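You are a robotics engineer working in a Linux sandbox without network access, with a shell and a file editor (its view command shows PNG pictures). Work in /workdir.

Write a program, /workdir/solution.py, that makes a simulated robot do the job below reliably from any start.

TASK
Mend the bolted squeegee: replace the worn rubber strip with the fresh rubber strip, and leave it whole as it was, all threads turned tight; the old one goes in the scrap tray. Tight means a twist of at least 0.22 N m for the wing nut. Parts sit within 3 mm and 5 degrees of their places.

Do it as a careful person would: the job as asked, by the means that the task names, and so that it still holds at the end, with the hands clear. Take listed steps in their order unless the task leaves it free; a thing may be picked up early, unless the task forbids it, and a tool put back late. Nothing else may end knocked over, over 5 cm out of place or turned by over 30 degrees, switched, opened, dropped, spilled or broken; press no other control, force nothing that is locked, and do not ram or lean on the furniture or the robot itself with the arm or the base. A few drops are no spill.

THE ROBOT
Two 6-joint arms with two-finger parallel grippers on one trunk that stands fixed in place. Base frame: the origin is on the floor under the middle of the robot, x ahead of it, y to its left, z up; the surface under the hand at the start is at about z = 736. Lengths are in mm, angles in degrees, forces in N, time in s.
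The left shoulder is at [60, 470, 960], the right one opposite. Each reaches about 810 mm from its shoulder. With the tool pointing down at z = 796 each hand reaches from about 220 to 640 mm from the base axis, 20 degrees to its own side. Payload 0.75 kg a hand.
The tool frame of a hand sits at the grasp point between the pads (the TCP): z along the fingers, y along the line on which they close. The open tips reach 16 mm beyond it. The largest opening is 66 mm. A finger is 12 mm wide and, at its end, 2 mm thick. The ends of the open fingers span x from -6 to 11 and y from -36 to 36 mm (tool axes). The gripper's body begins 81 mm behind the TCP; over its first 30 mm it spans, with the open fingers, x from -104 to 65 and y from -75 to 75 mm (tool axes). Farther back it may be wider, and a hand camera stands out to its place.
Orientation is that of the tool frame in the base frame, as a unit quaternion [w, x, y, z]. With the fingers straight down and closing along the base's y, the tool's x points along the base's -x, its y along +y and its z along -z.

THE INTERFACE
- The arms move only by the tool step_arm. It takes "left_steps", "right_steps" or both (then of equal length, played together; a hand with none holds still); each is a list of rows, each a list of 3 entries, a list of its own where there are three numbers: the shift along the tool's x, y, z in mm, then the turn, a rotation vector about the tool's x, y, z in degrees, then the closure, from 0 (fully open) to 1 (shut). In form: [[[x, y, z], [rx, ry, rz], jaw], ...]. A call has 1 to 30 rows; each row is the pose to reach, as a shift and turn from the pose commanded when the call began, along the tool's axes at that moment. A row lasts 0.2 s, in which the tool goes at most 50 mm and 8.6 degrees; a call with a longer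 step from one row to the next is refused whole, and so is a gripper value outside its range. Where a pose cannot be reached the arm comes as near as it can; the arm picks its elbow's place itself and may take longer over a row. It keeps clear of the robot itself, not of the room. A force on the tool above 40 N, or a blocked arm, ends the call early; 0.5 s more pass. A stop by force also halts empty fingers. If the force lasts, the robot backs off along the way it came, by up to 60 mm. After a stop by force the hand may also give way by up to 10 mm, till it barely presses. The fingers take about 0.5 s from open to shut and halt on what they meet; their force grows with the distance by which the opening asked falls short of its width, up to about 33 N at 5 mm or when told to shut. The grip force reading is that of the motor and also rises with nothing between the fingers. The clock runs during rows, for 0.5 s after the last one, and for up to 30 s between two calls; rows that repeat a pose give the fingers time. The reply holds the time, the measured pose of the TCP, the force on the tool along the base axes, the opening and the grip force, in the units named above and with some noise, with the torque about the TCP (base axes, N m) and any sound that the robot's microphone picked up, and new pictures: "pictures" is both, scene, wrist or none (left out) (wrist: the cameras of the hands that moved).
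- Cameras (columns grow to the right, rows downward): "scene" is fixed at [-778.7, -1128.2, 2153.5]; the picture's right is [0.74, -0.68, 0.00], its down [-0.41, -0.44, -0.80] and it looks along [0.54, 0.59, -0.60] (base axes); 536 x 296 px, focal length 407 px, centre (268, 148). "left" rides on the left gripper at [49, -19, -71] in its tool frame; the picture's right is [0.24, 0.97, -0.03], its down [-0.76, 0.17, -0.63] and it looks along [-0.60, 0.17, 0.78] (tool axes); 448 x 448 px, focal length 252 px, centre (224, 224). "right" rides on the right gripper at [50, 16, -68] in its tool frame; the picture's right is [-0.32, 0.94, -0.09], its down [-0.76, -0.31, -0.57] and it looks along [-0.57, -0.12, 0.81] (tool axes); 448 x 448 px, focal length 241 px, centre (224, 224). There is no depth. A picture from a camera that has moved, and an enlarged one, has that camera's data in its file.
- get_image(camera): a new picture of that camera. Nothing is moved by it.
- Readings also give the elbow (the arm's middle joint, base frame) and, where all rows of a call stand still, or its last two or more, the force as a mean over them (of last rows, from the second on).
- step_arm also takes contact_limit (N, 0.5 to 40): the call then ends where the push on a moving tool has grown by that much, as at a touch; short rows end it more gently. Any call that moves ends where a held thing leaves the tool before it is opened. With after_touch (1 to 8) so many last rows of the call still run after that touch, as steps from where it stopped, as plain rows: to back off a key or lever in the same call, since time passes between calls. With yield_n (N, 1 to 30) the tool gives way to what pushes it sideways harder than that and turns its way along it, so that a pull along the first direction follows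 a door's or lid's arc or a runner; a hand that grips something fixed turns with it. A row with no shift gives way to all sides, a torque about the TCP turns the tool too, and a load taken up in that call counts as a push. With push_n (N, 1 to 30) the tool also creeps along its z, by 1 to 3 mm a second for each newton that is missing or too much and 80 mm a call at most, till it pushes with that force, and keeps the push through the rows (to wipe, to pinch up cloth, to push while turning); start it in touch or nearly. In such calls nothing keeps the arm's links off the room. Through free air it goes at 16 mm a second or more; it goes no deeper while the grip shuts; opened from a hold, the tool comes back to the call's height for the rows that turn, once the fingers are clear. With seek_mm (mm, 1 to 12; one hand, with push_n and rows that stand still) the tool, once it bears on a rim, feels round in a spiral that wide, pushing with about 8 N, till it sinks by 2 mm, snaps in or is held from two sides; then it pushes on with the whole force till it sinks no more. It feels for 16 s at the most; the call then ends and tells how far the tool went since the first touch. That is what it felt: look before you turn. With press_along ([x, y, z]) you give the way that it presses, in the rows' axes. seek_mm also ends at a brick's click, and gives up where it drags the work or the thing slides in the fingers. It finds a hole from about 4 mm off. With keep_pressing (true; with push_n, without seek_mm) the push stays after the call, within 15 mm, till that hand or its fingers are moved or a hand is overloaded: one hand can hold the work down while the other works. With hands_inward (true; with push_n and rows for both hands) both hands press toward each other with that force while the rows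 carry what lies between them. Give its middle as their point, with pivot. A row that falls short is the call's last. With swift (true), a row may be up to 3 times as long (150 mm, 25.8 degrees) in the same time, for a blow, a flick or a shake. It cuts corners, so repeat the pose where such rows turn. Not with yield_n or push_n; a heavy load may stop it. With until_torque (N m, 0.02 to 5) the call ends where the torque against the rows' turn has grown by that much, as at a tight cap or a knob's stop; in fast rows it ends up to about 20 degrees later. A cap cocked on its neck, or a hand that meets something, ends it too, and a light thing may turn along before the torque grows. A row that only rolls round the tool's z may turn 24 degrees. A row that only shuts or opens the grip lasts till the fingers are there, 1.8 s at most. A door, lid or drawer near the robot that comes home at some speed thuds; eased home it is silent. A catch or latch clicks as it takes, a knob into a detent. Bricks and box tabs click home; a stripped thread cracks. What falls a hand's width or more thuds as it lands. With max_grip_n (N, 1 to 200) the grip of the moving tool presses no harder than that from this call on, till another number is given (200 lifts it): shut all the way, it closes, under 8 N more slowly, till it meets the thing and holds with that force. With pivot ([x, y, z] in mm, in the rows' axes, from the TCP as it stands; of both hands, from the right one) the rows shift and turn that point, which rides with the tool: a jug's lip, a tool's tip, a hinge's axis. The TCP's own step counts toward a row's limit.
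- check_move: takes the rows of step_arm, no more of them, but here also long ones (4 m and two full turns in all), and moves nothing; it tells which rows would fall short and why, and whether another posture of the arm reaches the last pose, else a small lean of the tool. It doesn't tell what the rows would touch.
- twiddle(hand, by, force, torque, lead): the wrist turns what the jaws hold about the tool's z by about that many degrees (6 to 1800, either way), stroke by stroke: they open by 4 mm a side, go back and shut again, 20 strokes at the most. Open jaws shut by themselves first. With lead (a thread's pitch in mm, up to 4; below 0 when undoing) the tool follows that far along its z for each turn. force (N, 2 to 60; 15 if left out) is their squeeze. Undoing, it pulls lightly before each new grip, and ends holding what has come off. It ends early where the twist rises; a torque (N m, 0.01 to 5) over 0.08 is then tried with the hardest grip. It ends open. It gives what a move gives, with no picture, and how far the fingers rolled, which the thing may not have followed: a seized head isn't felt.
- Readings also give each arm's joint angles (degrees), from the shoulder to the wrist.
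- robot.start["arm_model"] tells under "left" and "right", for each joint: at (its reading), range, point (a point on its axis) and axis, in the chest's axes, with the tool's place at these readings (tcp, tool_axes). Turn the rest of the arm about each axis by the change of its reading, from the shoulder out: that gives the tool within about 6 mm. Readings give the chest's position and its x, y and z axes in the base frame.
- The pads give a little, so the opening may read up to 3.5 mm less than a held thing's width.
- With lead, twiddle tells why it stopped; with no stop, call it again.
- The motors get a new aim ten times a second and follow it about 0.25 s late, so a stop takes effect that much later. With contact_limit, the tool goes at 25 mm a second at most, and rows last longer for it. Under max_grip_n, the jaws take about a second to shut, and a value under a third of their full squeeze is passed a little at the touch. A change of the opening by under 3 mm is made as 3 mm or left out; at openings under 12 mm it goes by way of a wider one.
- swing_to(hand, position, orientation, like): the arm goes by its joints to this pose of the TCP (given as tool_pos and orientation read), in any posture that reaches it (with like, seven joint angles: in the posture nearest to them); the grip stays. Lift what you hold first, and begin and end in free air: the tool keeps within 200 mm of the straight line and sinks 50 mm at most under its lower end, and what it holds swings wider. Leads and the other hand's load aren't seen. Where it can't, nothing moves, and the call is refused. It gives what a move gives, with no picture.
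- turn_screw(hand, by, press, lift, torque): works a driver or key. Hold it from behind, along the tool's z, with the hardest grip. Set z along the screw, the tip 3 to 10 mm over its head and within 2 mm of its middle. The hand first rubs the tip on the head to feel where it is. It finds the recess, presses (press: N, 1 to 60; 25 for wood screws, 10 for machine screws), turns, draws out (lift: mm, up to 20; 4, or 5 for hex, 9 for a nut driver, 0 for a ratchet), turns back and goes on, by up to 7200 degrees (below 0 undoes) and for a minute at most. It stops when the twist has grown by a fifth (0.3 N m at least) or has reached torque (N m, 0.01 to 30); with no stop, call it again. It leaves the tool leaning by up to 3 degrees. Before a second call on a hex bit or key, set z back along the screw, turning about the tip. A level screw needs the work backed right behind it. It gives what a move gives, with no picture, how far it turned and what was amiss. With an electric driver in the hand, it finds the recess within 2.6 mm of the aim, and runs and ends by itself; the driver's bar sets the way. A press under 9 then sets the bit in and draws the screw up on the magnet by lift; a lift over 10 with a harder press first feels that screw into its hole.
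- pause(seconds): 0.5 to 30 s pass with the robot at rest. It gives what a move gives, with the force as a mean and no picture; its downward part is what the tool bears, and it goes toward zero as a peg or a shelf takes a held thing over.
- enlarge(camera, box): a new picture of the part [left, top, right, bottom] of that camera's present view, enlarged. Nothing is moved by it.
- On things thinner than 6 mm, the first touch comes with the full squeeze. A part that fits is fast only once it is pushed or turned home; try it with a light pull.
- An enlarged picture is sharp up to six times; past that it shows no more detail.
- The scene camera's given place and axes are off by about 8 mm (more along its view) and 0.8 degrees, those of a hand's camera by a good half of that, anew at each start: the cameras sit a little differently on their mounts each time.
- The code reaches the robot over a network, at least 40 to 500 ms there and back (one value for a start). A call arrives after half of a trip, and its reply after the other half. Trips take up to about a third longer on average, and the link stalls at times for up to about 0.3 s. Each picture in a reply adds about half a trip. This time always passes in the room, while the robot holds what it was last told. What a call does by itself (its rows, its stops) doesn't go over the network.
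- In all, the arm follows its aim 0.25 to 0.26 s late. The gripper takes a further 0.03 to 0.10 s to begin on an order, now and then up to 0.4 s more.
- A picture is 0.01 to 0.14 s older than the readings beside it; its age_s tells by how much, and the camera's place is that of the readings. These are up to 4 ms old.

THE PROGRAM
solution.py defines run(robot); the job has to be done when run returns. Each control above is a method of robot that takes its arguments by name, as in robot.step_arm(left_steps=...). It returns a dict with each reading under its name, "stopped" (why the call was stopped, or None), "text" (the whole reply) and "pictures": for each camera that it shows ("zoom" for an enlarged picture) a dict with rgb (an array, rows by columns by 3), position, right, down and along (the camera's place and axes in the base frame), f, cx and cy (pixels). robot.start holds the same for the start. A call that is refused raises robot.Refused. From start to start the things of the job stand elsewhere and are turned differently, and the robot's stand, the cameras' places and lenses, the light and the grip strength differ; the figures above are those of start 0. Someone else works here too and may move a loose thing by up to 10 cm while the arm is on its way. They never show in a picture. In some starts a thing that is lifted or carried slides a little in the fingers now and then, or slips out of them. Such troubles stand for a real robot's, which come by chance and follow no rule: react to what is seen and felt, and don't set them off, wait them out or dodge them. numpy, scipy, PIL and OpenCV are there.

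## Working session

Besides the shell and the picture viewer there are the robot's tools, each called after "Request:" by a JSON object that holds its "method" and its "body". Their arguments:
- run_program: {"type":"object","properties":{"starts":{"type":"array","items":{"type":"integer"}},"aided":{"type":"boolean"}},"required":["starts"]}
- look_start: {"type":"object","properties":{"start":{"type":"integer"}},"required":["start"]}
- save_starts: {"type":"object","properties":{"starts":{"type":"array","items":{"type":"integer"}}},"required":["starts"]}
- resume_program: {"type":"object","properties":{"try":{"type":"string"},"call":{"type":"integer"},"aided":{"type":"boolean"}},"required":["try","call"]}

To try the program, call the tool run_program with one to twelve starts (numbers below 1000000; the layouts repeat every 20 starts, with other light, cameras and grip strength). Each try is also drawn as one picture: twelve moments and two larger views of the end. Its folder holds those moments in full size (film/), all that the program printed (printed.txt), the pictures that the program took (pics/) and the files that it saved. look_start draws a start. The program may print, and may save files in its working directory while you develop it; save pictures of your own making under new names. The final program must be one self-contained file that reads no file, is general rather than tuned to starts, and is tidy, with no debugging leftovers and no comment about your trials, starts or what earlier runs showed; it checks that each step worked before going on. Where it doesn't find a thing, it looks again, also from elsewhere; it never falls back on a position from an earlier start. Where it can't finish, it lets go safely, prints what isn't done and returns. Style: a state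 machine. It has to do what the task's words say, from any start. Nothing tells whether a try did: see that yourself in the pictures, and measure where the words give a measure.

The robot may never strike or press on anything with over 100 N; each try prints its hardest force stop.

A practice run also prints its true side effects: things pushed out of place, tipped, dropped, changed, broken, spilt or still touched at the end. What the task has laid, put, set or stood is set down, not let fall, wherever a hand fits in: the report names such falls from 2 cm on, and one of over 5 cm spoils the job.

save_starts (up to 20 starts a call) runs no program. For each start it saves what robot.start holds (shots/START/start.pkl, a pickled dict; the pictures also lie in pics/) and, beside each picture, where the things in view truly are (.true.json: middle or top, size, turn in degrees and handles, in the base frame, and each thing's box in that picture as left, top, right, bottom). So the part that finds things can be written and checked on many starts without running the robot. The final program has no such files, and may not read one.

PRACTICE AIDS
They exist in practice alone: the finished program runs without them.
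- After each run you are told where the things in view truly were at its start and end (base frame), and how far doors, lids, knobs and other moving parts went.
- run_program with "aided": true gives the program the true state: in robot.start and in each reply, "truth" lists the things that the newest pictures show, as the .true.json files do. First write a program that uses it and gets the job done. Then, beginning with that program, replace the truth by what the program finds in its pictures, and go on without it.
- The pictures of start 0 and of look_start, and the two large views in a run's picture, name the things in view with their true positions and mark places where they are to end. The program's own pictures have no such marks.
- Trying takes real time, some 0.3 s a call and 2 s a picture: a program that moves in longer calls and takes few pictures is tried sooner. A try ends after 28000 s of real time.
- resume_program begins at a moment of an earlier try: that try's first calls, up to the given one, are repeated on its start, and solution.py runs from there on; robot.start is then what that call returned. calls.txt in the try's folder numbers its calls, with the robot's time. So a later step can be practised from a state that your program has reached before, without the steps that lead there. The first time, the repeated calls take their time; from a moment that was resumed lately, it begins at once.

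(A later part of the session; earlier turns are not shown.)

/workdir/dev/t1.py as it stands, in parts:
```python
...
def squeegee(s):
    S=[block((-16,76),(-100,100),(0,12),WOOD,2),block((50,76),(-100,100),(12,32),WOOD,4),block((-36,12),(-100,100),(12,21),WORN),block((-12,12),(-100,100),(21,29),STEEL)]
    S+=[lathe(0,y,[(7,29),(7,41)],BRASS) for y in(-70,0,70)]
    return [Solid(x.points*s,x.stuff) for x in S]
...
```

Request:
{"method": "run_program", "body": {"starts": [261,262,263,265,266,267,268,272,274,275,277,278]}}

```text
start 261: the program ran to its end; ended at 1985 s after 1327 calls; force stops 0; side effects: none; picture: runs/070_start261/film.png
truly, at the start (base frame, mm): bolted squeegee middle [430.0, 34.0, 751.0], turned -126.0 degrees; fresh rubber strip middle [395.0, 336.0, 753.0], turned -94.0 degrees; clamp bar middle [405.0, 53.0, 756.0], turned -126.0 degrees; wing nut middle [448.0, 112.0, 772.0], turned 67.0 degrees; wing nut middle [405.0, 53.0, 772.0], turned -126.0 degrees; wing nut middle [361.0, -7.0, 772.0], turned -7.0 degrees; worn rubber strip middle [394.0, 60.0, 747.0], turned -126.0 degrees; scrap top [469.0, -267.0, 734.0], turned -84.0 degrees; scrap tray middle [469.0, -267.0, 745.0], turned -84.0 degrees; squeegee parts board middle [505.0, 328.0, 741.0], turned -94.0 degrees
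truly, at the end (base frame, mm): bolted squeegee middle [413.0, 51.0, 751.0], turned -120.0 degrees; fresh rubber strip middle [375.0, 74.0, 747.0], turned -120.0 degrees; clamp bar middle [386.0, 68.0, 756.0], turned -120.0 degrees; wing nut middle [423.0, 131.0, 771.0], turned 90.0 degrees; wing nut middle [386.0, 67.0, 771.0], turned 99.0 degrees; wing nut middle [349.0, 4.0, 771.0], turned 95.0 degrees; worn rubber strip middle [469.0, -270.0, 739.0], turned 96.0 degrees; scrap top [469.0, -266.0, 734.0], turned -84.0 degrees; squeegee parts board middle [505.0, 328.0, 741.0], turned -94.0 degrees; scrap tray middle [469.0, -266.0, 745.0], turned -84.0 degrees
Setback in unscrew: the wing nut is not where it was
Done: the fresh strip is clamped, the wing nuts are tight and the worn strip is in the scrap tray.

start 262: the program ran to its end; ended at 1928 s after 1341 calls; force stops 0; side effects: none; picture: runs/070_start262/film.png
truly, at the start (base frame, mm): bolted squeegee middle [437.0, 70.0, 758.0], turned -97.0 degrees; fresh rubber strip middle [394.0, 345.0, 760.0], turned -94.0 degrees; clamp bar middle [406.0, 74.0, 763.0], turned -97.0 degrees; wing nut middle [416.0, 144.0, 778.0], turned 90.0 degrees; wing nut middle [407.0, 74.0, 778.0], turned 153.0 degrees; wing nut middle [398.0, 4.0, 778.0], turned 94.0 degrees; worn rubber strip middle [394.0, 76.0, 754.0], turned -97.0 degrees; scrap top [429.0, -253.0, 741.0], turned -100.0 degrees; scrap tray middle [429.0, -253.0, 752.0], turned -100.0 degrees; squeegee parts board middle [500.0, 338.0, 747.0], turned -94.0 degrees
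truly, at the end (base frame, mm): bolted squeegee middle [413.0, 95.0, 758.0], turned -94.0 degrees; fresh rubber strip middle [371.0, 99.0, 754.0], turned -94.0 degrees; clamp bar middle [383.0, 97.0, 763.0], turned -94.0 degrees; wing nut middle [387.0, 168.0, 777.0], turned -95.0 degrees; wing nut middle [383.0, 97.0, 777.0], turned 66.0 degrees; wing nut middle [378.0, 26.0, 777.0], turned 77.0 degrees; worn rubber strip middle [429.0, -251.0, 746.0], turned 79.0 degrees; scrap top [429.0, -253.0, 741.0], turned -100.0 degrees; scrap tray middle [429.0, -253.0, 752.0], turned -100.0 degrees; squeegee parts board middle [500.0, 338.0, 747.0], turned -94.0 degrees
Setback in fit_on: the wing nut does not go onto the studs
Done: the fresh strip is clamped, the wing nuts are tight and the worn strip is in the scrap tray.

start 263: the program ran to its end; ended at 1616 s after 1110 calls; force stops 0; side effects: none; picture: runs/070_start263/film.png
truly, at the start (base frame, mm): bolted squeegee middle [376.0, 126.0, 754.0], turned -67.0 degrees; fresh rubber strip middle [364.0, 425.0, 756.0], turned -88.0 degrees; clamp bar middle [350.0, 115.0, 759.0], turned -67.0 degrees; wing nut middle [324.0, 175.0, 772.0], turned -67.0 degrees; wing nut middle [350.0, 115.0, 773.0], turned 48.0 degrees; wing nut middle [376.0, 54.0, 772.0], turned -67.0 degrees; worn rubber strip middle [339.0, 110.0, 751.0], turned -67.0 degrees; scrap top [445.0, -141.0, 739.0], turned -99.0 degrees; scrap tray middle [445.0, -141.0, 750.0], turned -99.0 degrees; squeegee parts board middle [463.0, 429.0, 745.0], turned -88.0 degrees; leaflet middle [762.0, 168.0, 868.0], turned -87.0 degrees
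truly, at the end (base frame, mm): bolted squeegee middle [363.0, 140.0, 754.0], turned -69.0 degrees; fresh rubber strip middle [326.0, 126.0, 751.0], turned -69.0 degrees; clamp bar middle [337.0, 130.0, 759.0], turned -69.0 degrees; wing nut middle [313.0, 191.0, 772.0], turned 56.0 degrees; wing nut middle [337.0, 130.0, 772.0], turned 65.0 degrees; wing nut middle [361.0, 69.0, 772.0], turned 61.0 degrees; worn rubber strip middle [442.0, -146.0, 744.0], turned 81.0 degrees; scrap top [447.0, -141.0, 739.0], turned -99.0 degrees; squeegee parts board middle [463.0, 429.0, 745.0], turned -88.0 degrees; scrap tray middle [447.0, -141.0, 750.0], turned -99.0 degrees
Setback in survey_tray: the views of the right camera do not agree
Done: the fresh strip is clamped, the wing nuts are tight and the worn strip is in the scrap tray.

start 265: the program ran to its end; ended at 1804 s after 1121 calls; force stops 0; side effects: none; picture: runs/070_start265/film.png
truly, at the start (base frame, mm): bolted squeegee middle [380.0, 206.0, 770.0], turned -73.0 degrees; fresh rubber strip middle [293.0, 453.0, 772.0], turned -85.0 degrees; clamp bar middle [352.0, 198.0, 775.0], turned -73.0 degrees; wing nut middle [332.0, 264.0, 789.0], turned -73.0 degrees; wing nut middle [352.0, 198.0, 790.0], turned 51.0 degrees; wing nut middle [372.0, 132.0, 790.0], turned -31.0 degrees; worn rubber strip middle [341.0, 194.0, 766.0], turned -73.0 degrees; scrap top [415.0, -68.0, 754.0], turned -83.0 degrees; scrap tray middle [415.0, -68.0, 764.0], turned -83.0 degrees; squeegee parts board middle [396.0, 462.0, 760.0], turned -85.0 degrees; leaflet middle [708.0, 237.0, 883.0], turned -87.0 degrees
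truly, at the end (base frame, mm): bolted squeegee middle [378.0, 211.0, 770.0], turned -76.0 degrees; fresh rubber strip middle [337.0, 201.0, 766.0], turned -76.0 degrees; clamp bar middle [350.0, 204.0, 775.0], turned -76.0 degrees; wing nut middle [333.0, 270.0, 789.0], turned -17.0 degrees; wing nut middle [349.0, 204.0, 789.0], turned 171.0 degrees; wing nut middle [366.0, 137.0, 789.0], turned -174.0 degrees; squeegee parts board middle [396.0, 463.0, 760.0], turned -85.0 degrees
Setback in scrap: the right hand cannot reach its goal
Setback in scrap: the worn strip is not where it was
Setback in fit_on: the wing nut does not go onto the studs
Done: the fresh strip is clamped, the wing nuts are tight and the worn strip is in the scrap tray.

start 266: the program ran to its end; ended at 2318 s after 1293 calls; force stops 0; side effects: none; picture: runs/070_start266/film.png
truly, at the start (base frame, mm): bolted squeegee middle [411.0, 94.0, 750.0], turned -143.0 degrees; fresh rubber strip middle [405.0, 332.0, 752.0], turned -93.0 degrees; clamp bar middle [394.0, 116.0, 755.0], turned -143.0 degrees; wing nut middle [446.0, 155.0, 770.0], turned 104.0 degrees; wing nut middle [394.0, 116.0, 769.0], turned -64.0 degrees; wing nut middle [342.0, 77.0, 768.0], turned -143.0 degrees; worn rubber strip middle [387.0, 125.0, 747.0], turned -143.0 degrees; scrap top [443.0, -277.0, 735.0], turned -105.0 degrees; scrap tray middle [443.0, -277.0, 746.0], turned -105.0 degrees; squeegee parts board middle [502.0, 327.0, 741.0], turned -93.0 degrees
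truly, at the end (base frame, mm): bolted squeegee middle [412.0, 92.0, 750.0], turned -145.0 degrees; fresh rubber strip middle [389.0, 125.0, 747.0], turned -145.0 degrees; clamp bar middle [396.0, 115.0, 755.0], turned -145.0 degrees; wing nut middle [449.0, 152.0, 768.0], turned 154.0 degrees; wing nut middle [396.0, 115.0, 768.0], turned -33.0 degrees; wing nut middle [342.0, 78.0, 768.0], turned -33.0 degrees; worn rubber strip middle [439.0, -279.0, 739.0], turned 75.0 degrees; scrap top [441.0, -276.0, 735.0], turned -105.0 degrees; scrap tray middle [441.0, -276.0, 746.0], turned -105.0 degrees; squeegee parts board middle [502.0, 327.0, 741.0], turned -93.0 degrees
Setback in tighten: the wing nut is not yet tight
Done: the fresh strip is clamped, the wing nuts are tight and the worn strip is in the scrap tray.

start 267: the program ran to its end; ended at 1763 s after 1224 calls; force stops 0; side effects: none; picture: runs/070_start267/film.png
truly, at the start (base frame, mm): bolted squeegee middle [350.0, 106.0, 766.0], turned -101.0 degrees; fresh rubber strip middle [365.0, 429.0, 768.0], turned -92.0 degrees; clamp bar middle [319.0, 112.0, 772.0], turned -101.0 degrees; wing nut middle [332.0, 184.0, 787.0], turned -101.0 degrees; wing nut middle [319.0, 112.0, 788.0], turned 38.0 degrees; wing nut middle [306.0, 40.0, 787.0], turned -101.0 degrees; worn rubber strip middle [307.0, 114.0, 763.0], turned -101.0 degrees; scrap top [507.0, -186.0, 749.0], turned -90.0 degrees; squeegee parts board middle [474.0, 426.0, 756.0], turned -92.0 degrees; leaflet middle [743.0, 168.0, 878.0], turned -91.0 degrees; scrap tray middle [507.0, -186.0, 760.0], turned -90.0 degrees
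truly, at the end (base frame, mm): bolted squeegee middle [352.0, 109.0, 766.0], turned -103.0 degrees; fresh rubber strip middle [309.0, 119.0, 763.0], turned -102.0 degrees; clamp bar middle [321.0, 115.0, 772.0], turned -103.0 degrees; wing nut middle [337.0, 188.0, 787.0], turned -134.0 degrees; wing nut middle [321.0, 116.0, 787.0], turned -110.0 degrees; wing nut middle [305.0, 45.0, 787.0], turned -126.0 degrees; worn rubber strip middle [507.0, -188.0, 754.0], turned 90.0 degrees; scrap top [508.0, -186.0, 749.0], turned -90.0 degrees; squeegee parts board middle [474.0, 426.0, 756.0], turned -92.0 degrees; scrap tray middle [508.0, -186.0, 760.0], turned -90.0 degrees
Done: the fresh strip is clamped, the wing nuts are tight and the worn strip is in the scrap tray.

start 268: the program ran to its end; ended at 2009 s after 1219 calls; force stops 0; side effects: none; picture: runs/070_start268/film.png
truly, at the start (base frame, mm): bolted squeegee middle [407.0, 35.0, 755.0], turned -123.0 degrees; fresh rubber strip middle [396.0, 347.0, 757.0], turned -95.0 degrees; clamp bar middle [383.0, 50.0, 760.0], turned -123.0 degrees; wing nut middle [419.0, 106.0, 775.0], turned -159.0 degrees; wing nut middle [383.0, 50.0, 774.0], turned 129.0 degrees; wing nut middle [347.0, -5.0, 775.0], turned 134.0 degrees; worn rubber strip middle [374.0, 57.0, 752.0], turned -123.0 degrees; scrap top [437.0, -241.0, 740.0], turned -112.0 degrees; scrap tray middle [437.0, -241.0, 751.0], turned -112.0 degrees; squeegee parts board middle [495.0, 339.0, 746.0], turned -95.0 degrees
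truly, at the end (base frame, mm): bolted squeegee middle [396.0, 44.0, 755.0], turned -139.0 degrees; fresh rubber strip middle [370.0, 74.0, 752.0], turned -138.0 degrees; clamp bar middle [377.0, 66.0, 760.0], turned -139.0 degrees; wing nut middle [427.0, 109.0, 774.0], turned 146.0 degrees; wing nut middle [378.0, 65.0, 774.0], turned 144.0 degrees; wing nut middle [328.0, 22.0, 774.0], turned -47.0 degrees; worn rubber strip middle [435.0, -244.0, 745.0], turned 67.0 degrees; scrap top [434.0, -240.0, 740.0], turned -112.0 degrees; squeegee parts board middle [495.0, 339.0, 746.0], turned -95.0 degrees; scrap tray middle [434.0, -240.0, 751.0], turned -112.0 degrees
Setback in tighten: the wing nut is not yet tight
Done: the fresh strip is clamped, the wing nuts are tight and the worn strip is in the scrap tray.

start 272: the program ran to its end; ended at 1654 s after 1214 calls; force stops 0; side effects: none; picture: runs/070_start272/film.png
truly, at the start (base frame, mm): bolted squeegee middle [429.0, 164.0, 754.0], turned -89.0 degrees; fresh rubber strip middle [392.0, 488.0, 756.0], turned -92.0 degrees; clamp bar middle [398.0, 163.0, 760.0], turned -89.0 degrees; wing nut middle [397.0, 236.0, 777.0], turned -123.0 degrees; wing nut middle [398.0, 163.0, 776.0], turned 33.0 degrees; wing nut middle [399.0, 90.0, 775.0], turned -89.0 degrees; worn rubber strip middle [386.0, 163.0, 751.0], turned -89.0 degrees; scrap top [460.0, -130.0, 738.0], turned -99.0 degrees; scrap tray middle [460.0, -130.0, 748.0], turned -99.0 degrees; squeegee parts board middle [501.0, 484.0, 744.0], turned -92.0 degrees
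truly, at the end (base frame, mm): bolted squeegee middle [412.0, 164.0, 754.0], turned -96.0 degrees; fresh rubber strip middle [369.0, 168.0, 751.0], turned -97.0 degrees; clamp bar middle [381.0, 167.0, 760.0], turned -96.0 degrees; wing nut middle [389.0, 240.0, 775.0], turned -139.0 degrees; wing nut middle [381.0, 167.0, 775.0], turned -115.0 degrees; wing nut middle [372.0, 95.0, 775.0], turned -126.0 degrees; worn rubber strip middle [458.0, -130.0, 742.0], turned 82.0 degrees; scrap top [457.0, -130.0, 738.0], turned -99.0 degrees; squeegee parts board middle [501.0, 484.0, 744.0], turned -92.0 degrees; scrap tray middle [457.0, -130.0, 748.0], turned -99.0 degrees
Setback in fit_on: the wing nut does not go onto the studs
Done: the fresh strip is clamped, the wing nuts are tight and the worn strip is in the scrap tray.

start 274: the program ran to its end; ended at 1885 s after 1250 calls; force stops 0; side effects: none; picture: runs/070_start274/film.png
truly, at the start (base frame, mm): bolted squeegee middle [352.0, 179.0, 751.0], turned -82.0 degrees; fresh rubber strip middle [237.0, 462.0, 753.0], turned -84.0 degrees; clamp bar middle [324.0, 175.0, 755.0], turned -82.0 degrees; wing nut middle [324.0, 175.0, 769.0], turned 62.0 degrees; wing nut middle [334.0, 110.0, 769.0], turned -82.0 degrees; worn rubber strip middle [313.0, 174.0, 747.0], turned -82.0 degrees; scrap top [352.0, -89.0, 736.0], turned -89.0 degrees; squeegee parts board middle [335.0, 472.0, 741.0], turned -84.0 degrees; scrap tray middle [352.0, -89.0, 746.0], turned -89.0 degrees; leaflet middle [643.0, 261.0, 865.0], turned -84.0 degrees
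truly, at the end (base frame, mm): bolted squeegee middle [348.0, 179.0, 751.0], turned -86.0 degrees; fresh rubber strip middle [308.0, 176.0, 747.0], turned -86.0 degrees; clamp bar middle [319.0, 177.0, 755.0], turned -85.0 degrees; wing nut middle [315.0, 243.0, 769.0], turned 55.0 degrees; wing nut middle [320.0, 177.0, 769.0], turned 159.0 degrees; wing nut middle [325.0, 112.0, 769.0], turned 52.0 degrees; worn rubber strip middle [353.0, -91.0, 740.0], turned 91.0 degrees; scrap top [353.0, -87.0, 736.0], turned -89.0 degrees; squeegee parts board middle [335.0, 472.0, 741.0], turned -84.0 degrees; leaflet middle [643.0, 261.0, 865.0], turned -84.0 degrees; scrap tray middle [353.0, -87.0, 746.0], turned -89.0 degrees
Setback in tighten: the wing nut is not yet tight
Done: the fresh strip is clamped, the wing nuts are tight and the worn strip is in the scrap tray.

start 275: the program ran to its end; ended at 1721 s after 1249 calls; force stops 0; side effects: none; picture: runs/070_start275/film.png
truly, at the start (base frame, mm): bolted squeegee middle [388.0, 157.0, 768.0], turned -82.0 degrees; fresh rubber strip middle [336.0, 448.0, 770.0], turned -86.0 degrees; clamp bar middle [360.0, 153.0, 773.0], turned -82.0 degrees; wing nut middle [351.0, 219.0, 788.0], turned 71.0 degrees; wing nut middle [360.0, 153.0, 788.0], turned -75.0 degrees; wing nut middle [369.0, 88.0, 787.0], turned 87.0 degrees; worn rubber strip middle [349.0, 152.0, 765.0], turned -82.0 degrees; scrap top [519.0, -139.0, 753.0], turned -83.0 degrees; squeegee parts board middle [435.0, 455.0, 759.0], turned -86.0 degrees; scrap tray middle [519.0, -139.0, 764.0], turned -83.0 degrees; leaflet middle [739.0, 237.0, 882.0], turned -82.0 degrees
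truly, at the end (base frame, mm): bolted squeegee middle [380.0, 168.0, 768.0], turned -94.0 degrees; fresh rubber strip middle [340.0, 171.0, 765.0], turned -95.0 degrees; clamp bar middle [352.0, 170.0, 773.0], turned -94.0 degrees; wing nut middle [357.0, 236.0, 787.0], turned -65.0 degrees; wing nut middle [352.0, 170.0, 787.0], turned -7.0 degrees; wing nut middle [347.0, 103.0, 787.0], turned 100.0 degrees; worn rubber strip middle [518.0, -141.0, 758.0], turned 97.0 degrees; scrap top [526.0, -136.0, 753.0], turned -83.0 degrees; squeegee parts board middle [435.0, 455.0, 759.0], turned -86.0 degrees; scrap tray middle [526.0, -136.0, 764.0], turned -83.0 degrees
Setback in fit_on: the wing nut does not go onto the studs
Setback in tighten: the wing nut is not yet tight
Done: the fresh strip is clamped, the wing nuts are tight and the worn strip is in the scrap tray.

start 277: the program ran to its end; ended at 1693 s after 1138 calls; force stops 0; side effects: none; picture: runs/070_start277/film.png
truly, at the start (base frame, mm): bolted squeegee middle [346.0, 103.0, 762.0], turned -72.0 degrees; fresh rubber strip middle [303.0, 391.0, 764.0], turned -89.0 degrees; clamp bar middle [316.0, 93.0, 767.0], turned -72.0 degrees; wing nut middle [294.0, 162.0, 783.0], turned 39.0 degrees; wing nut middle [317.0, 93.0, 783.0], turned 92.0 degrees; wing nut middle [339.0, 24.0, 784.0], turned -136.0 degrees; worn rubber strip middle [305.0, 89.0, 758.0], turned -72.0 degrees; scrap top [392.0, -184.0, 745.0], turned -109.0 degrees; squeegee parts board middle [412.0, 392.0, 752.0], turned -89.0 degrees; scrap tray middle [392.0, -184.0, 756.0], turned -109.0 degrees; leaflet middle [710.0, 140.0, 874.0], turned -92.0 degrees
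truly, at the end (base frame, mm): bolted squeegee middle [347.0, 103.0, 762.0], turned -72.0 degrees; fresh rubber strip middle [305.0, 90.0, 758.0], turned -72.0 degrees; clamp bar middle [317.0, 94.0, 767.0], turned -72.0 degrees; wing nut middle [295.0, 162.0, 782.0], turned -108.0 degrees; wing nut middle [317.0, 93.0, 782.0], turned -105.0 degrees; wing nut middle [340.0, 24.0, 782.0], turned 81.0 degrees; worn rubber strip middle [392.0, -186.0, 750.0], turned 71.0 degrees; scrap top [392.0, -183.0, 745.0], turned -109.0 degrees; squeegee parts board middle [412.0, 392.0, 752.0], turned -89.0 degrees; scrap tray middle [392.0, -183.0, 756.0], turned -109.0 degrees
Done: the fresh strip is clamped, the wing nuts are tight and the worn strip is in the scrap tray.

start 278: the program ran to its end; ended at 1961 s after 1410 calls; force stops 0; side effects: none; picture: runs/070_start278/film.png
truly, at the start (base frame, mm): bolted squeegee middle [442.0, 110.0, 764.0], turned -115.0 degrees; fresh rubber strip middle [384.0, 415.0, 766.0], turned -88.0 degrees; clamp bar middle [414.0, 123.0, 769.0], turned -115.0 degrees; wing nut middle [444.0, 186.0, 783.0], turned -115.0 degrees; wing nut middle [414.0, 123.0, 783.0], turned -115.0 degrees; wing nut middle [384.0, 59.0, 784.0], turned 108.0 degrees; worn rubber strip middle [403.0, 128.0, 760.0], turned -115.0 degrees; scrap top [469.0, -168.0, 748.0], turned -94.0 degrees; squeegee parts board middle [490.0, 419.0, 754.0], turned -88.0 degrees; scrap tray middle [469.0, -168.0, 759.0], turned -94.0 degrees
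truly, at the end (base frame, mm): bolted squeegee middle [439.0, 114.0, 764.0], turned -115.0 degrees; fresh rubber strip middle [400.0, 132.0, 760.0], turned -115.0 degrees; clamp bar middle [411.0, 127.0, 769.0], turned -115.0 degrees; wing nut middle [441.0, 191.0, 783.0], turned -158.0 degrees; wing nut middle [411.0, 127.0, 783.0], turned 16.0 degrees; wing nut middle [381.0, 63.0, 783.0], turned 33.0 degrees; worn rubber strip middle [469.0, -173.0, 752.0], turned 86.0 degrees; scrap top [469.0, -168.0, 748.0], turned -94.0 degrees; squeegee parts board middle [490.0, 419.0, 754.0], turned -88.0 degrees; scrap tray middle [469.0, -168.0, 759.0], turned -94.0 degrees
Setback in fit_on: the wing nut does not go onto the studs
Done: the fresh strip is clamped, the wing nuts are tight and the worn strip is in the scrap tray.
```

View /workdir/runs/070_start265/film.png

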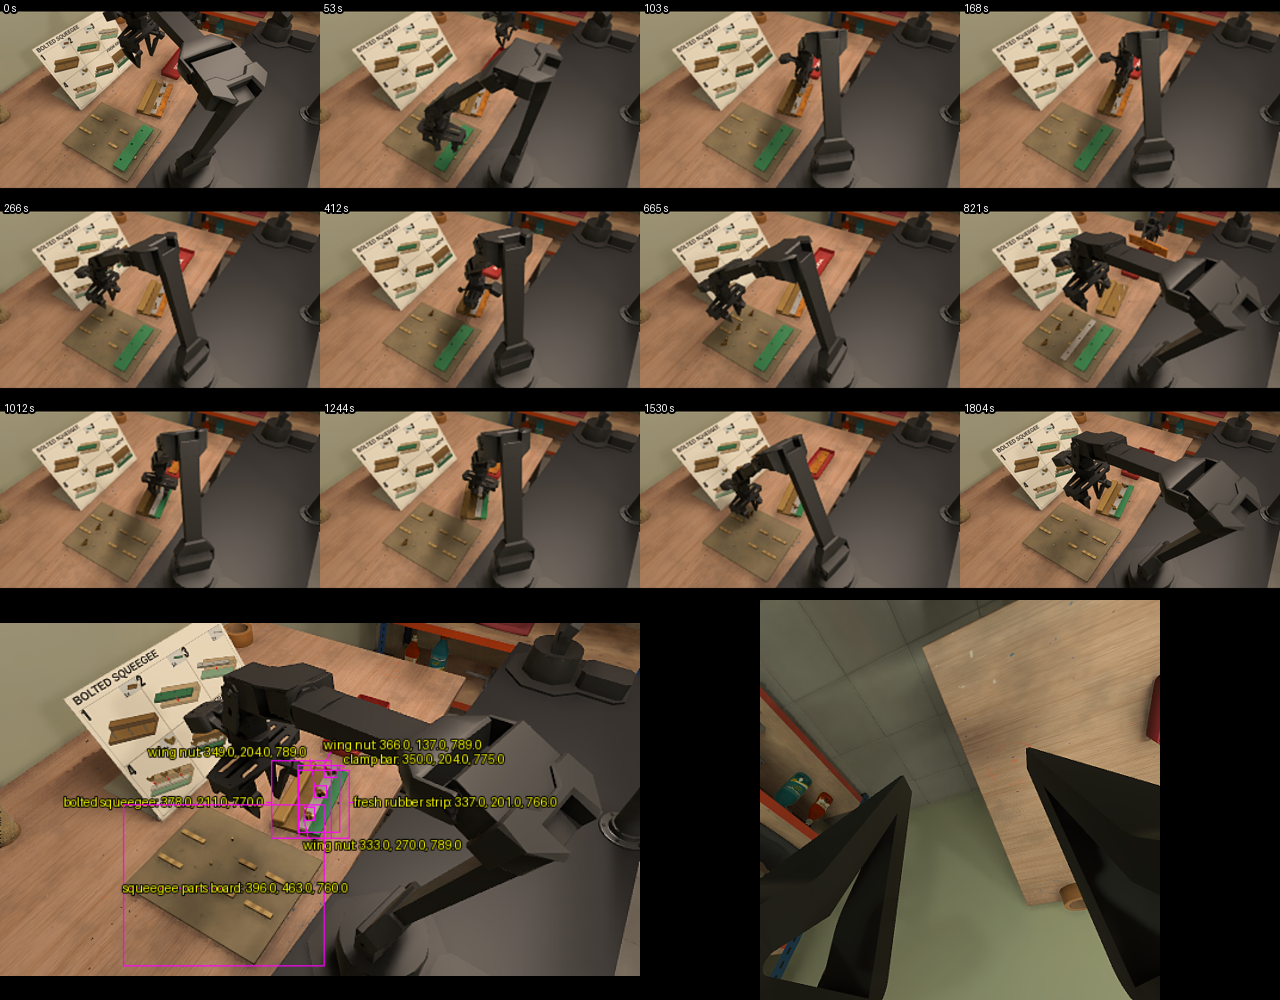

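```bash
cd /workdir && ls runs/070_start265 runs/070_start265/film && ls runs/070_start265/pics | grep png | tr '\n' ' ' | cut -c1-1500; echo; cat dev/pm.py; grep -n "right" runs/070_start265/calls.txt | cut -c1-150 | sed -n 1,90p
```

```text
runs/070_start265:
calls.txt
film
film.png
pics
printed.txt
solution.py

runs/070_start265/film:
00_0s.png
01_53s.png
02_103s.png
03_168s.png
04_266s.png
05_412s.png
06_665s.png
07_821s.png
08_1012s.png
09_1244s.png
10_1530s.png
11_1804s.png
000_left.png 000_right.png 000_scene.png 006_left.png 009_left.png 010_zoom.png 011_zoom.png 012_left.png 014_left.png 017_left.png 019_left.png 022_left.png 024_left.png 027_left.png 029_left.png 032_left.png 034_left.png 035_left.png 038_right.png 040_right.png 041_zoom.png 042_zoom.png 043_right.png 046_right.png 049_right.png 053_right.png 055_right.png 062_left.png 067_left.png 071_left.png 081_left.png 093_left.png 1000_left.png 1003_left.png 1008_left.png 1012_left.png 1013_left.png 1014_zoom.png 1021_left.png 1025_left.png 102_left.png 1035_left.png 1037_left.png 1039_left.png 1047_left.png 1048_left.png 1049_zoom.png 1058_left.png 1061_left.png 1079_left.png 1086_left.png 1089_left.png 1098_left.png 1105_left.png 110_left.png 1112_left.png 1119_left.png 1127_left.png 1134_left.png 1141_left.png 1149_left.png 1159_left.png 1167_left.png 1169_left.png 1172_left.png 1185_left.png 1188_left.png 119_left.png 127_left.png 136_left.png 144_left.png 153_left.png 162_left.png 171_left.png 178_left.png 180_left.png 184_left.png 187_left.png 192_left.png 198_left.png 201_left.png 209_left.png 218_left.png 227_left.png 234_left.png 243_left.png 253_left.png 262_left.png 269_left.png 278_left.png 286_left.png 294_left.png 305_left.png 313_left.png 321_left.png 323_left.png 326_left.png 329_left.png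 334_left.png 340_left.png 343_left.png 354_left.png 361_left.png 368_left.png 377_left.png 387_left.png 396_left.png 404_left.png 413_left.png 421_left.png 430_left.png 437_left.png 43

import sys,cv2,glob; sys.path.insert(0,'/workdir/dev')
from show import mont
d=sys.argv[1];ids=sys.argv[4].split(',')
fs=[glob.glob(f'/workdir/runs/{d}/pics/{int(i):03d}_*.png') for i in ids]
mont([cv2.imread(f[0])[...,::-1] for f in fs if f],int(sys.argv[2]),int(sys.argv[3]),[i for i,f in zip(ids,fs) if f])
```

```bash
cd /workdir && cmp solution.py dev/final_070.py && cmp solution.py runs/070_start265/solution.py && echo "solution is the tried file" && ids=$(ls runs/070_start265/pics | grep -E "(right|zoom).png" | sed 's/_.*//' | sort -n | awk '$1>500 && $1<700' | tr '\n' ',' | sed 's/,$//'); echo $ids; ids=$(ls runs/070_start265/pics | grep -E "right.png" | sed 's/_.*//' | sort -n | awk '$1>100' | tr '\n' ',' | sed 's/,$//'); echo $ids; python3 dev/pm.py 070_start265 3 420 $ids; head -5 runs/070_start265/calls.txt | cut -c1-200
```

```text
solution is the tried file
532,534,543,551,557,558,567,570,693
532,534,543,551,557,567,570
1 0.9 s swing_to
2 1.9 s swing_to
3 6.3 s step_arm
4 8.9 s step_arm
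5 9.2 s get_image
```

View /workdir/pics/m.png

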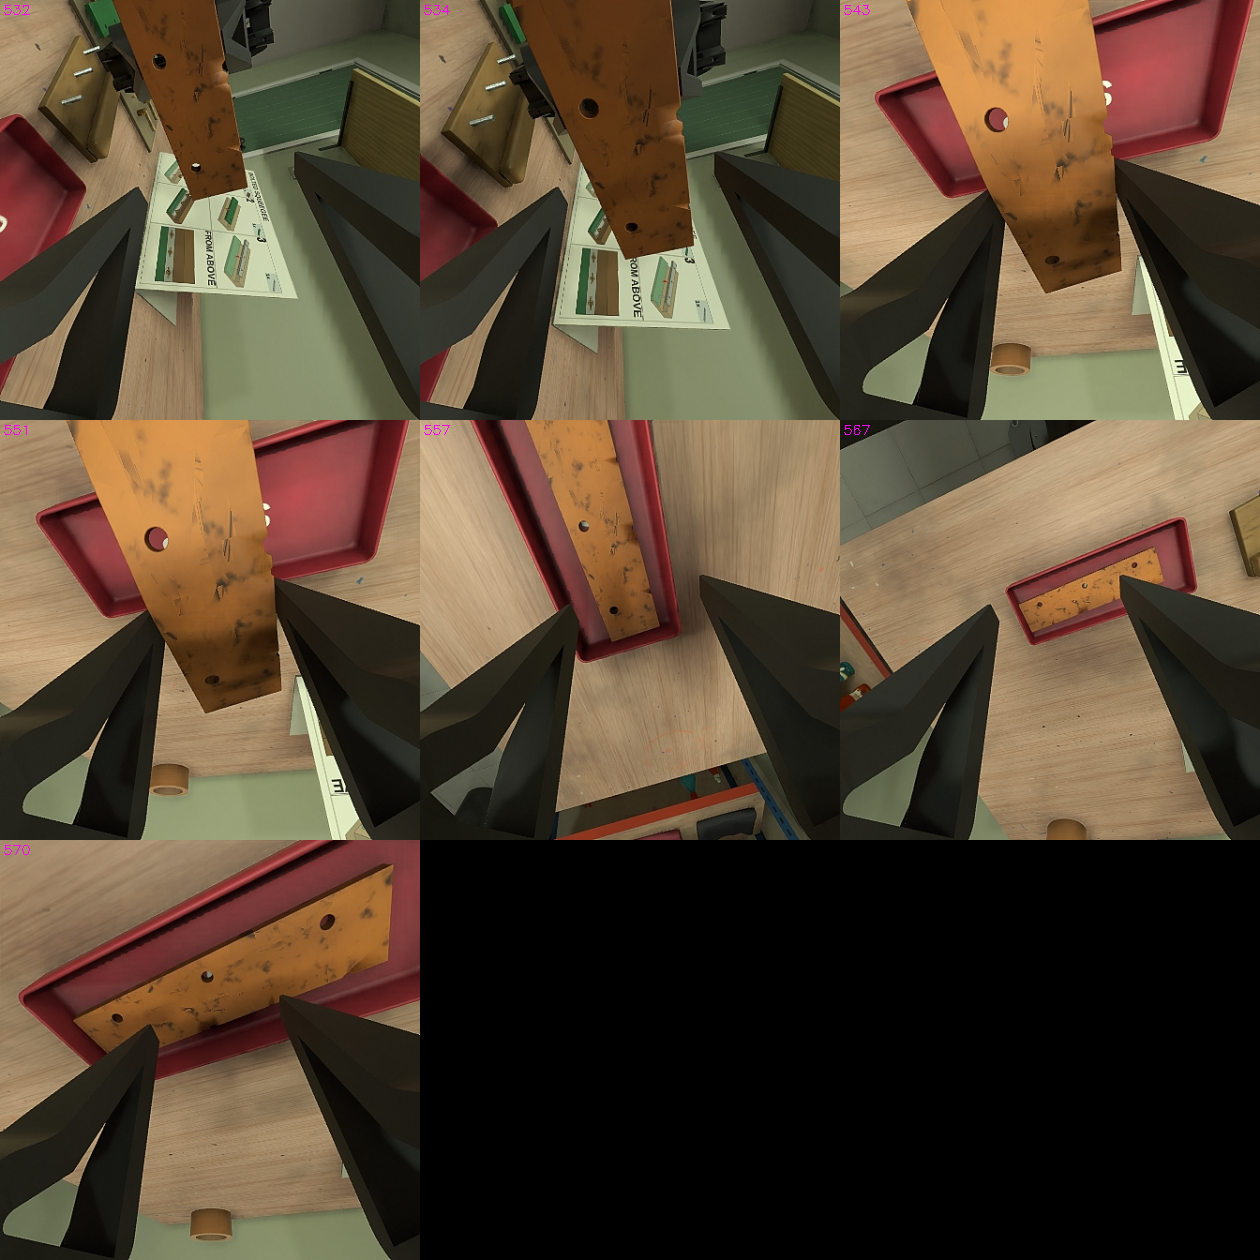

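```bash
cd /workdir && python3 - <<'EOF'
import numpy as np
# start: squeegee(x,y,z,yaw), bar, worn ; end: squeegee, fresh, bar ; nut z start / end
D={261:((430,34,751,-126),(405,53,756),(394,60,747),(413,51,751,-120),(375,74,747,-120),(386,68,756,-120),(772,772,772),(771,771,771)),
262:((437,70,758,-97),(406,74,763),(394,76,754),(413,95,758,-94),(371,99,754,-94),(383,97,763,-94),(778,778,778),(777,777,777)),
263:((376,126,754,-67),(350,115,759),(339,110,751),(363,140,754,-69),(326,126,751,-69),(337,130,759,-69),(772,773,772),(772,772,772)),
265:((380,206,770,-73),(352,198,775),(341,194,766),(378,211,770,-76),(337,201,766,-76),(350,204,775,-76),(789,790,790),(789,789,789)),
266:((411,94,750,-143),(394,116,755),(387,125,747),(412,92,750,-145),(389,125,747,-145),(396,115,755,-145),(770,769,768),(768,768,768)),
267:((350,106,766,-101),(319,112,772),(307,114,763),(352,109,766,-103),(309,119,763,-102),(321,115,772,-103),(787,788,787),(787,787,787)),
268:((407,35,755,-123),(383,50,760),(374,57,752),(396,44,755,-139),(370,74,752,-138),(377,66,760,-139),(775,774,775),(774,774,774)),
272:((429,164,754,-89),(398,163,760),(386,163,751),(412,164,754,-96),(369,168,751,-97),(381,167,760,-96),(777,776,775),(775,775,775)),
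274:((352,179,751,-82),(324,175,755),(313,174,747),(348,179,751,-86),(308,176,747,-86),(319,177,755,-85),(769,769),(769,769,769)),
275:((388,157,768,-82),(360,153,773),(349,152,765),(380,168,768,-94),(340,171,765,-95),(352,170,773,-94),(788,788,787),(787,787,787)),
277:((346,103,762,-72),(316,93,767),(305,89,758),(347,103,762,-72),(305,90,758,-72),(317,94,767,-72),(783,783,784),(782,782,782)),
278:((442,110,764,-115),(414,123,769),(403,128,760),(439,114,764,-115),(400,132,760,-115),(411,127,769,-115),(783,783,784),(783,783,783))}
def loc(h,p):
    a=np.radians(h[3]);d=np.subtract(p[:3],h[:3]);return np.array([d[0]*np.cos(a)+d[1]*np.sin(a),-d[0]*np.sin(a)+d[1]*np.cos(a),d[2]])
for k,(h0,b0,w0,h1,f1,b1,n0,n1) in D.items():
    print(k,'strip off %.1f bar off %.1f'%(np.linalg.norm(loc(h1,f1)-loc(h0,w0)),np.linalg.norm(loc(h1,b1)-loc(h0,b0))),'yaw',f1[3]-h1[3],b1[3]-h1[3],'nut z',max(n1)-min(n0),'squeegee moved %.0f turned %d'%(np.hypot(h1[0]-h0[0],h1[1]-h0[1]),h1[3]-h0[3]))
EOF
```

```text
261 strip off 1.0 bar off 0.7 yaw 0 0 nut z -1 squeegee moved 24 turned 6
262 strip off 1.3 bar off 1.2 yaw 0 0 nut z -1 squeegee moved 35 turned 3
263 strip off 0.9 bar off 0.4 yaw 0 0 nut z 0 squeegee moved 19 turned -2
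265 strip off 1.4 bar off 0.6 yaw 0 0 nut z 0 squeegee moved 5 turned -3
266 strip off 1.2 bar off 0.5 yaw 0 0 nut z 0 squeegee moved 2 turned -2
267 strip off 0.6 bar off 1.1 yaw 1 0 nut z 0 squeegee moved 4 turned -2
268 strip off 0.4 bar off 1.0 yaw 1 0 nut z 0 squeegee moved 14 turned -16
272 strip off 0.3 bar off 0.2 yaw -1 0 nut z 0 squeegee moved 17 turned -7
274 strip off 1.0 bar off 0.8 yaw 0 1 nut z 0 squeegee moved 4 turned -4
275 strip off 0.8 bar off 0.2 yaw -1 0 nut z 0 squeegee moved 14 turned -12
277 strip off 1.4 bar off 1.0 yaw 0 0 nut z -1 squeegee moved 1 turned 0
278 strip off 0.0 bar off 0.0 yaw 0 0 nut z 0 squeegee moved 5 turned 0
```

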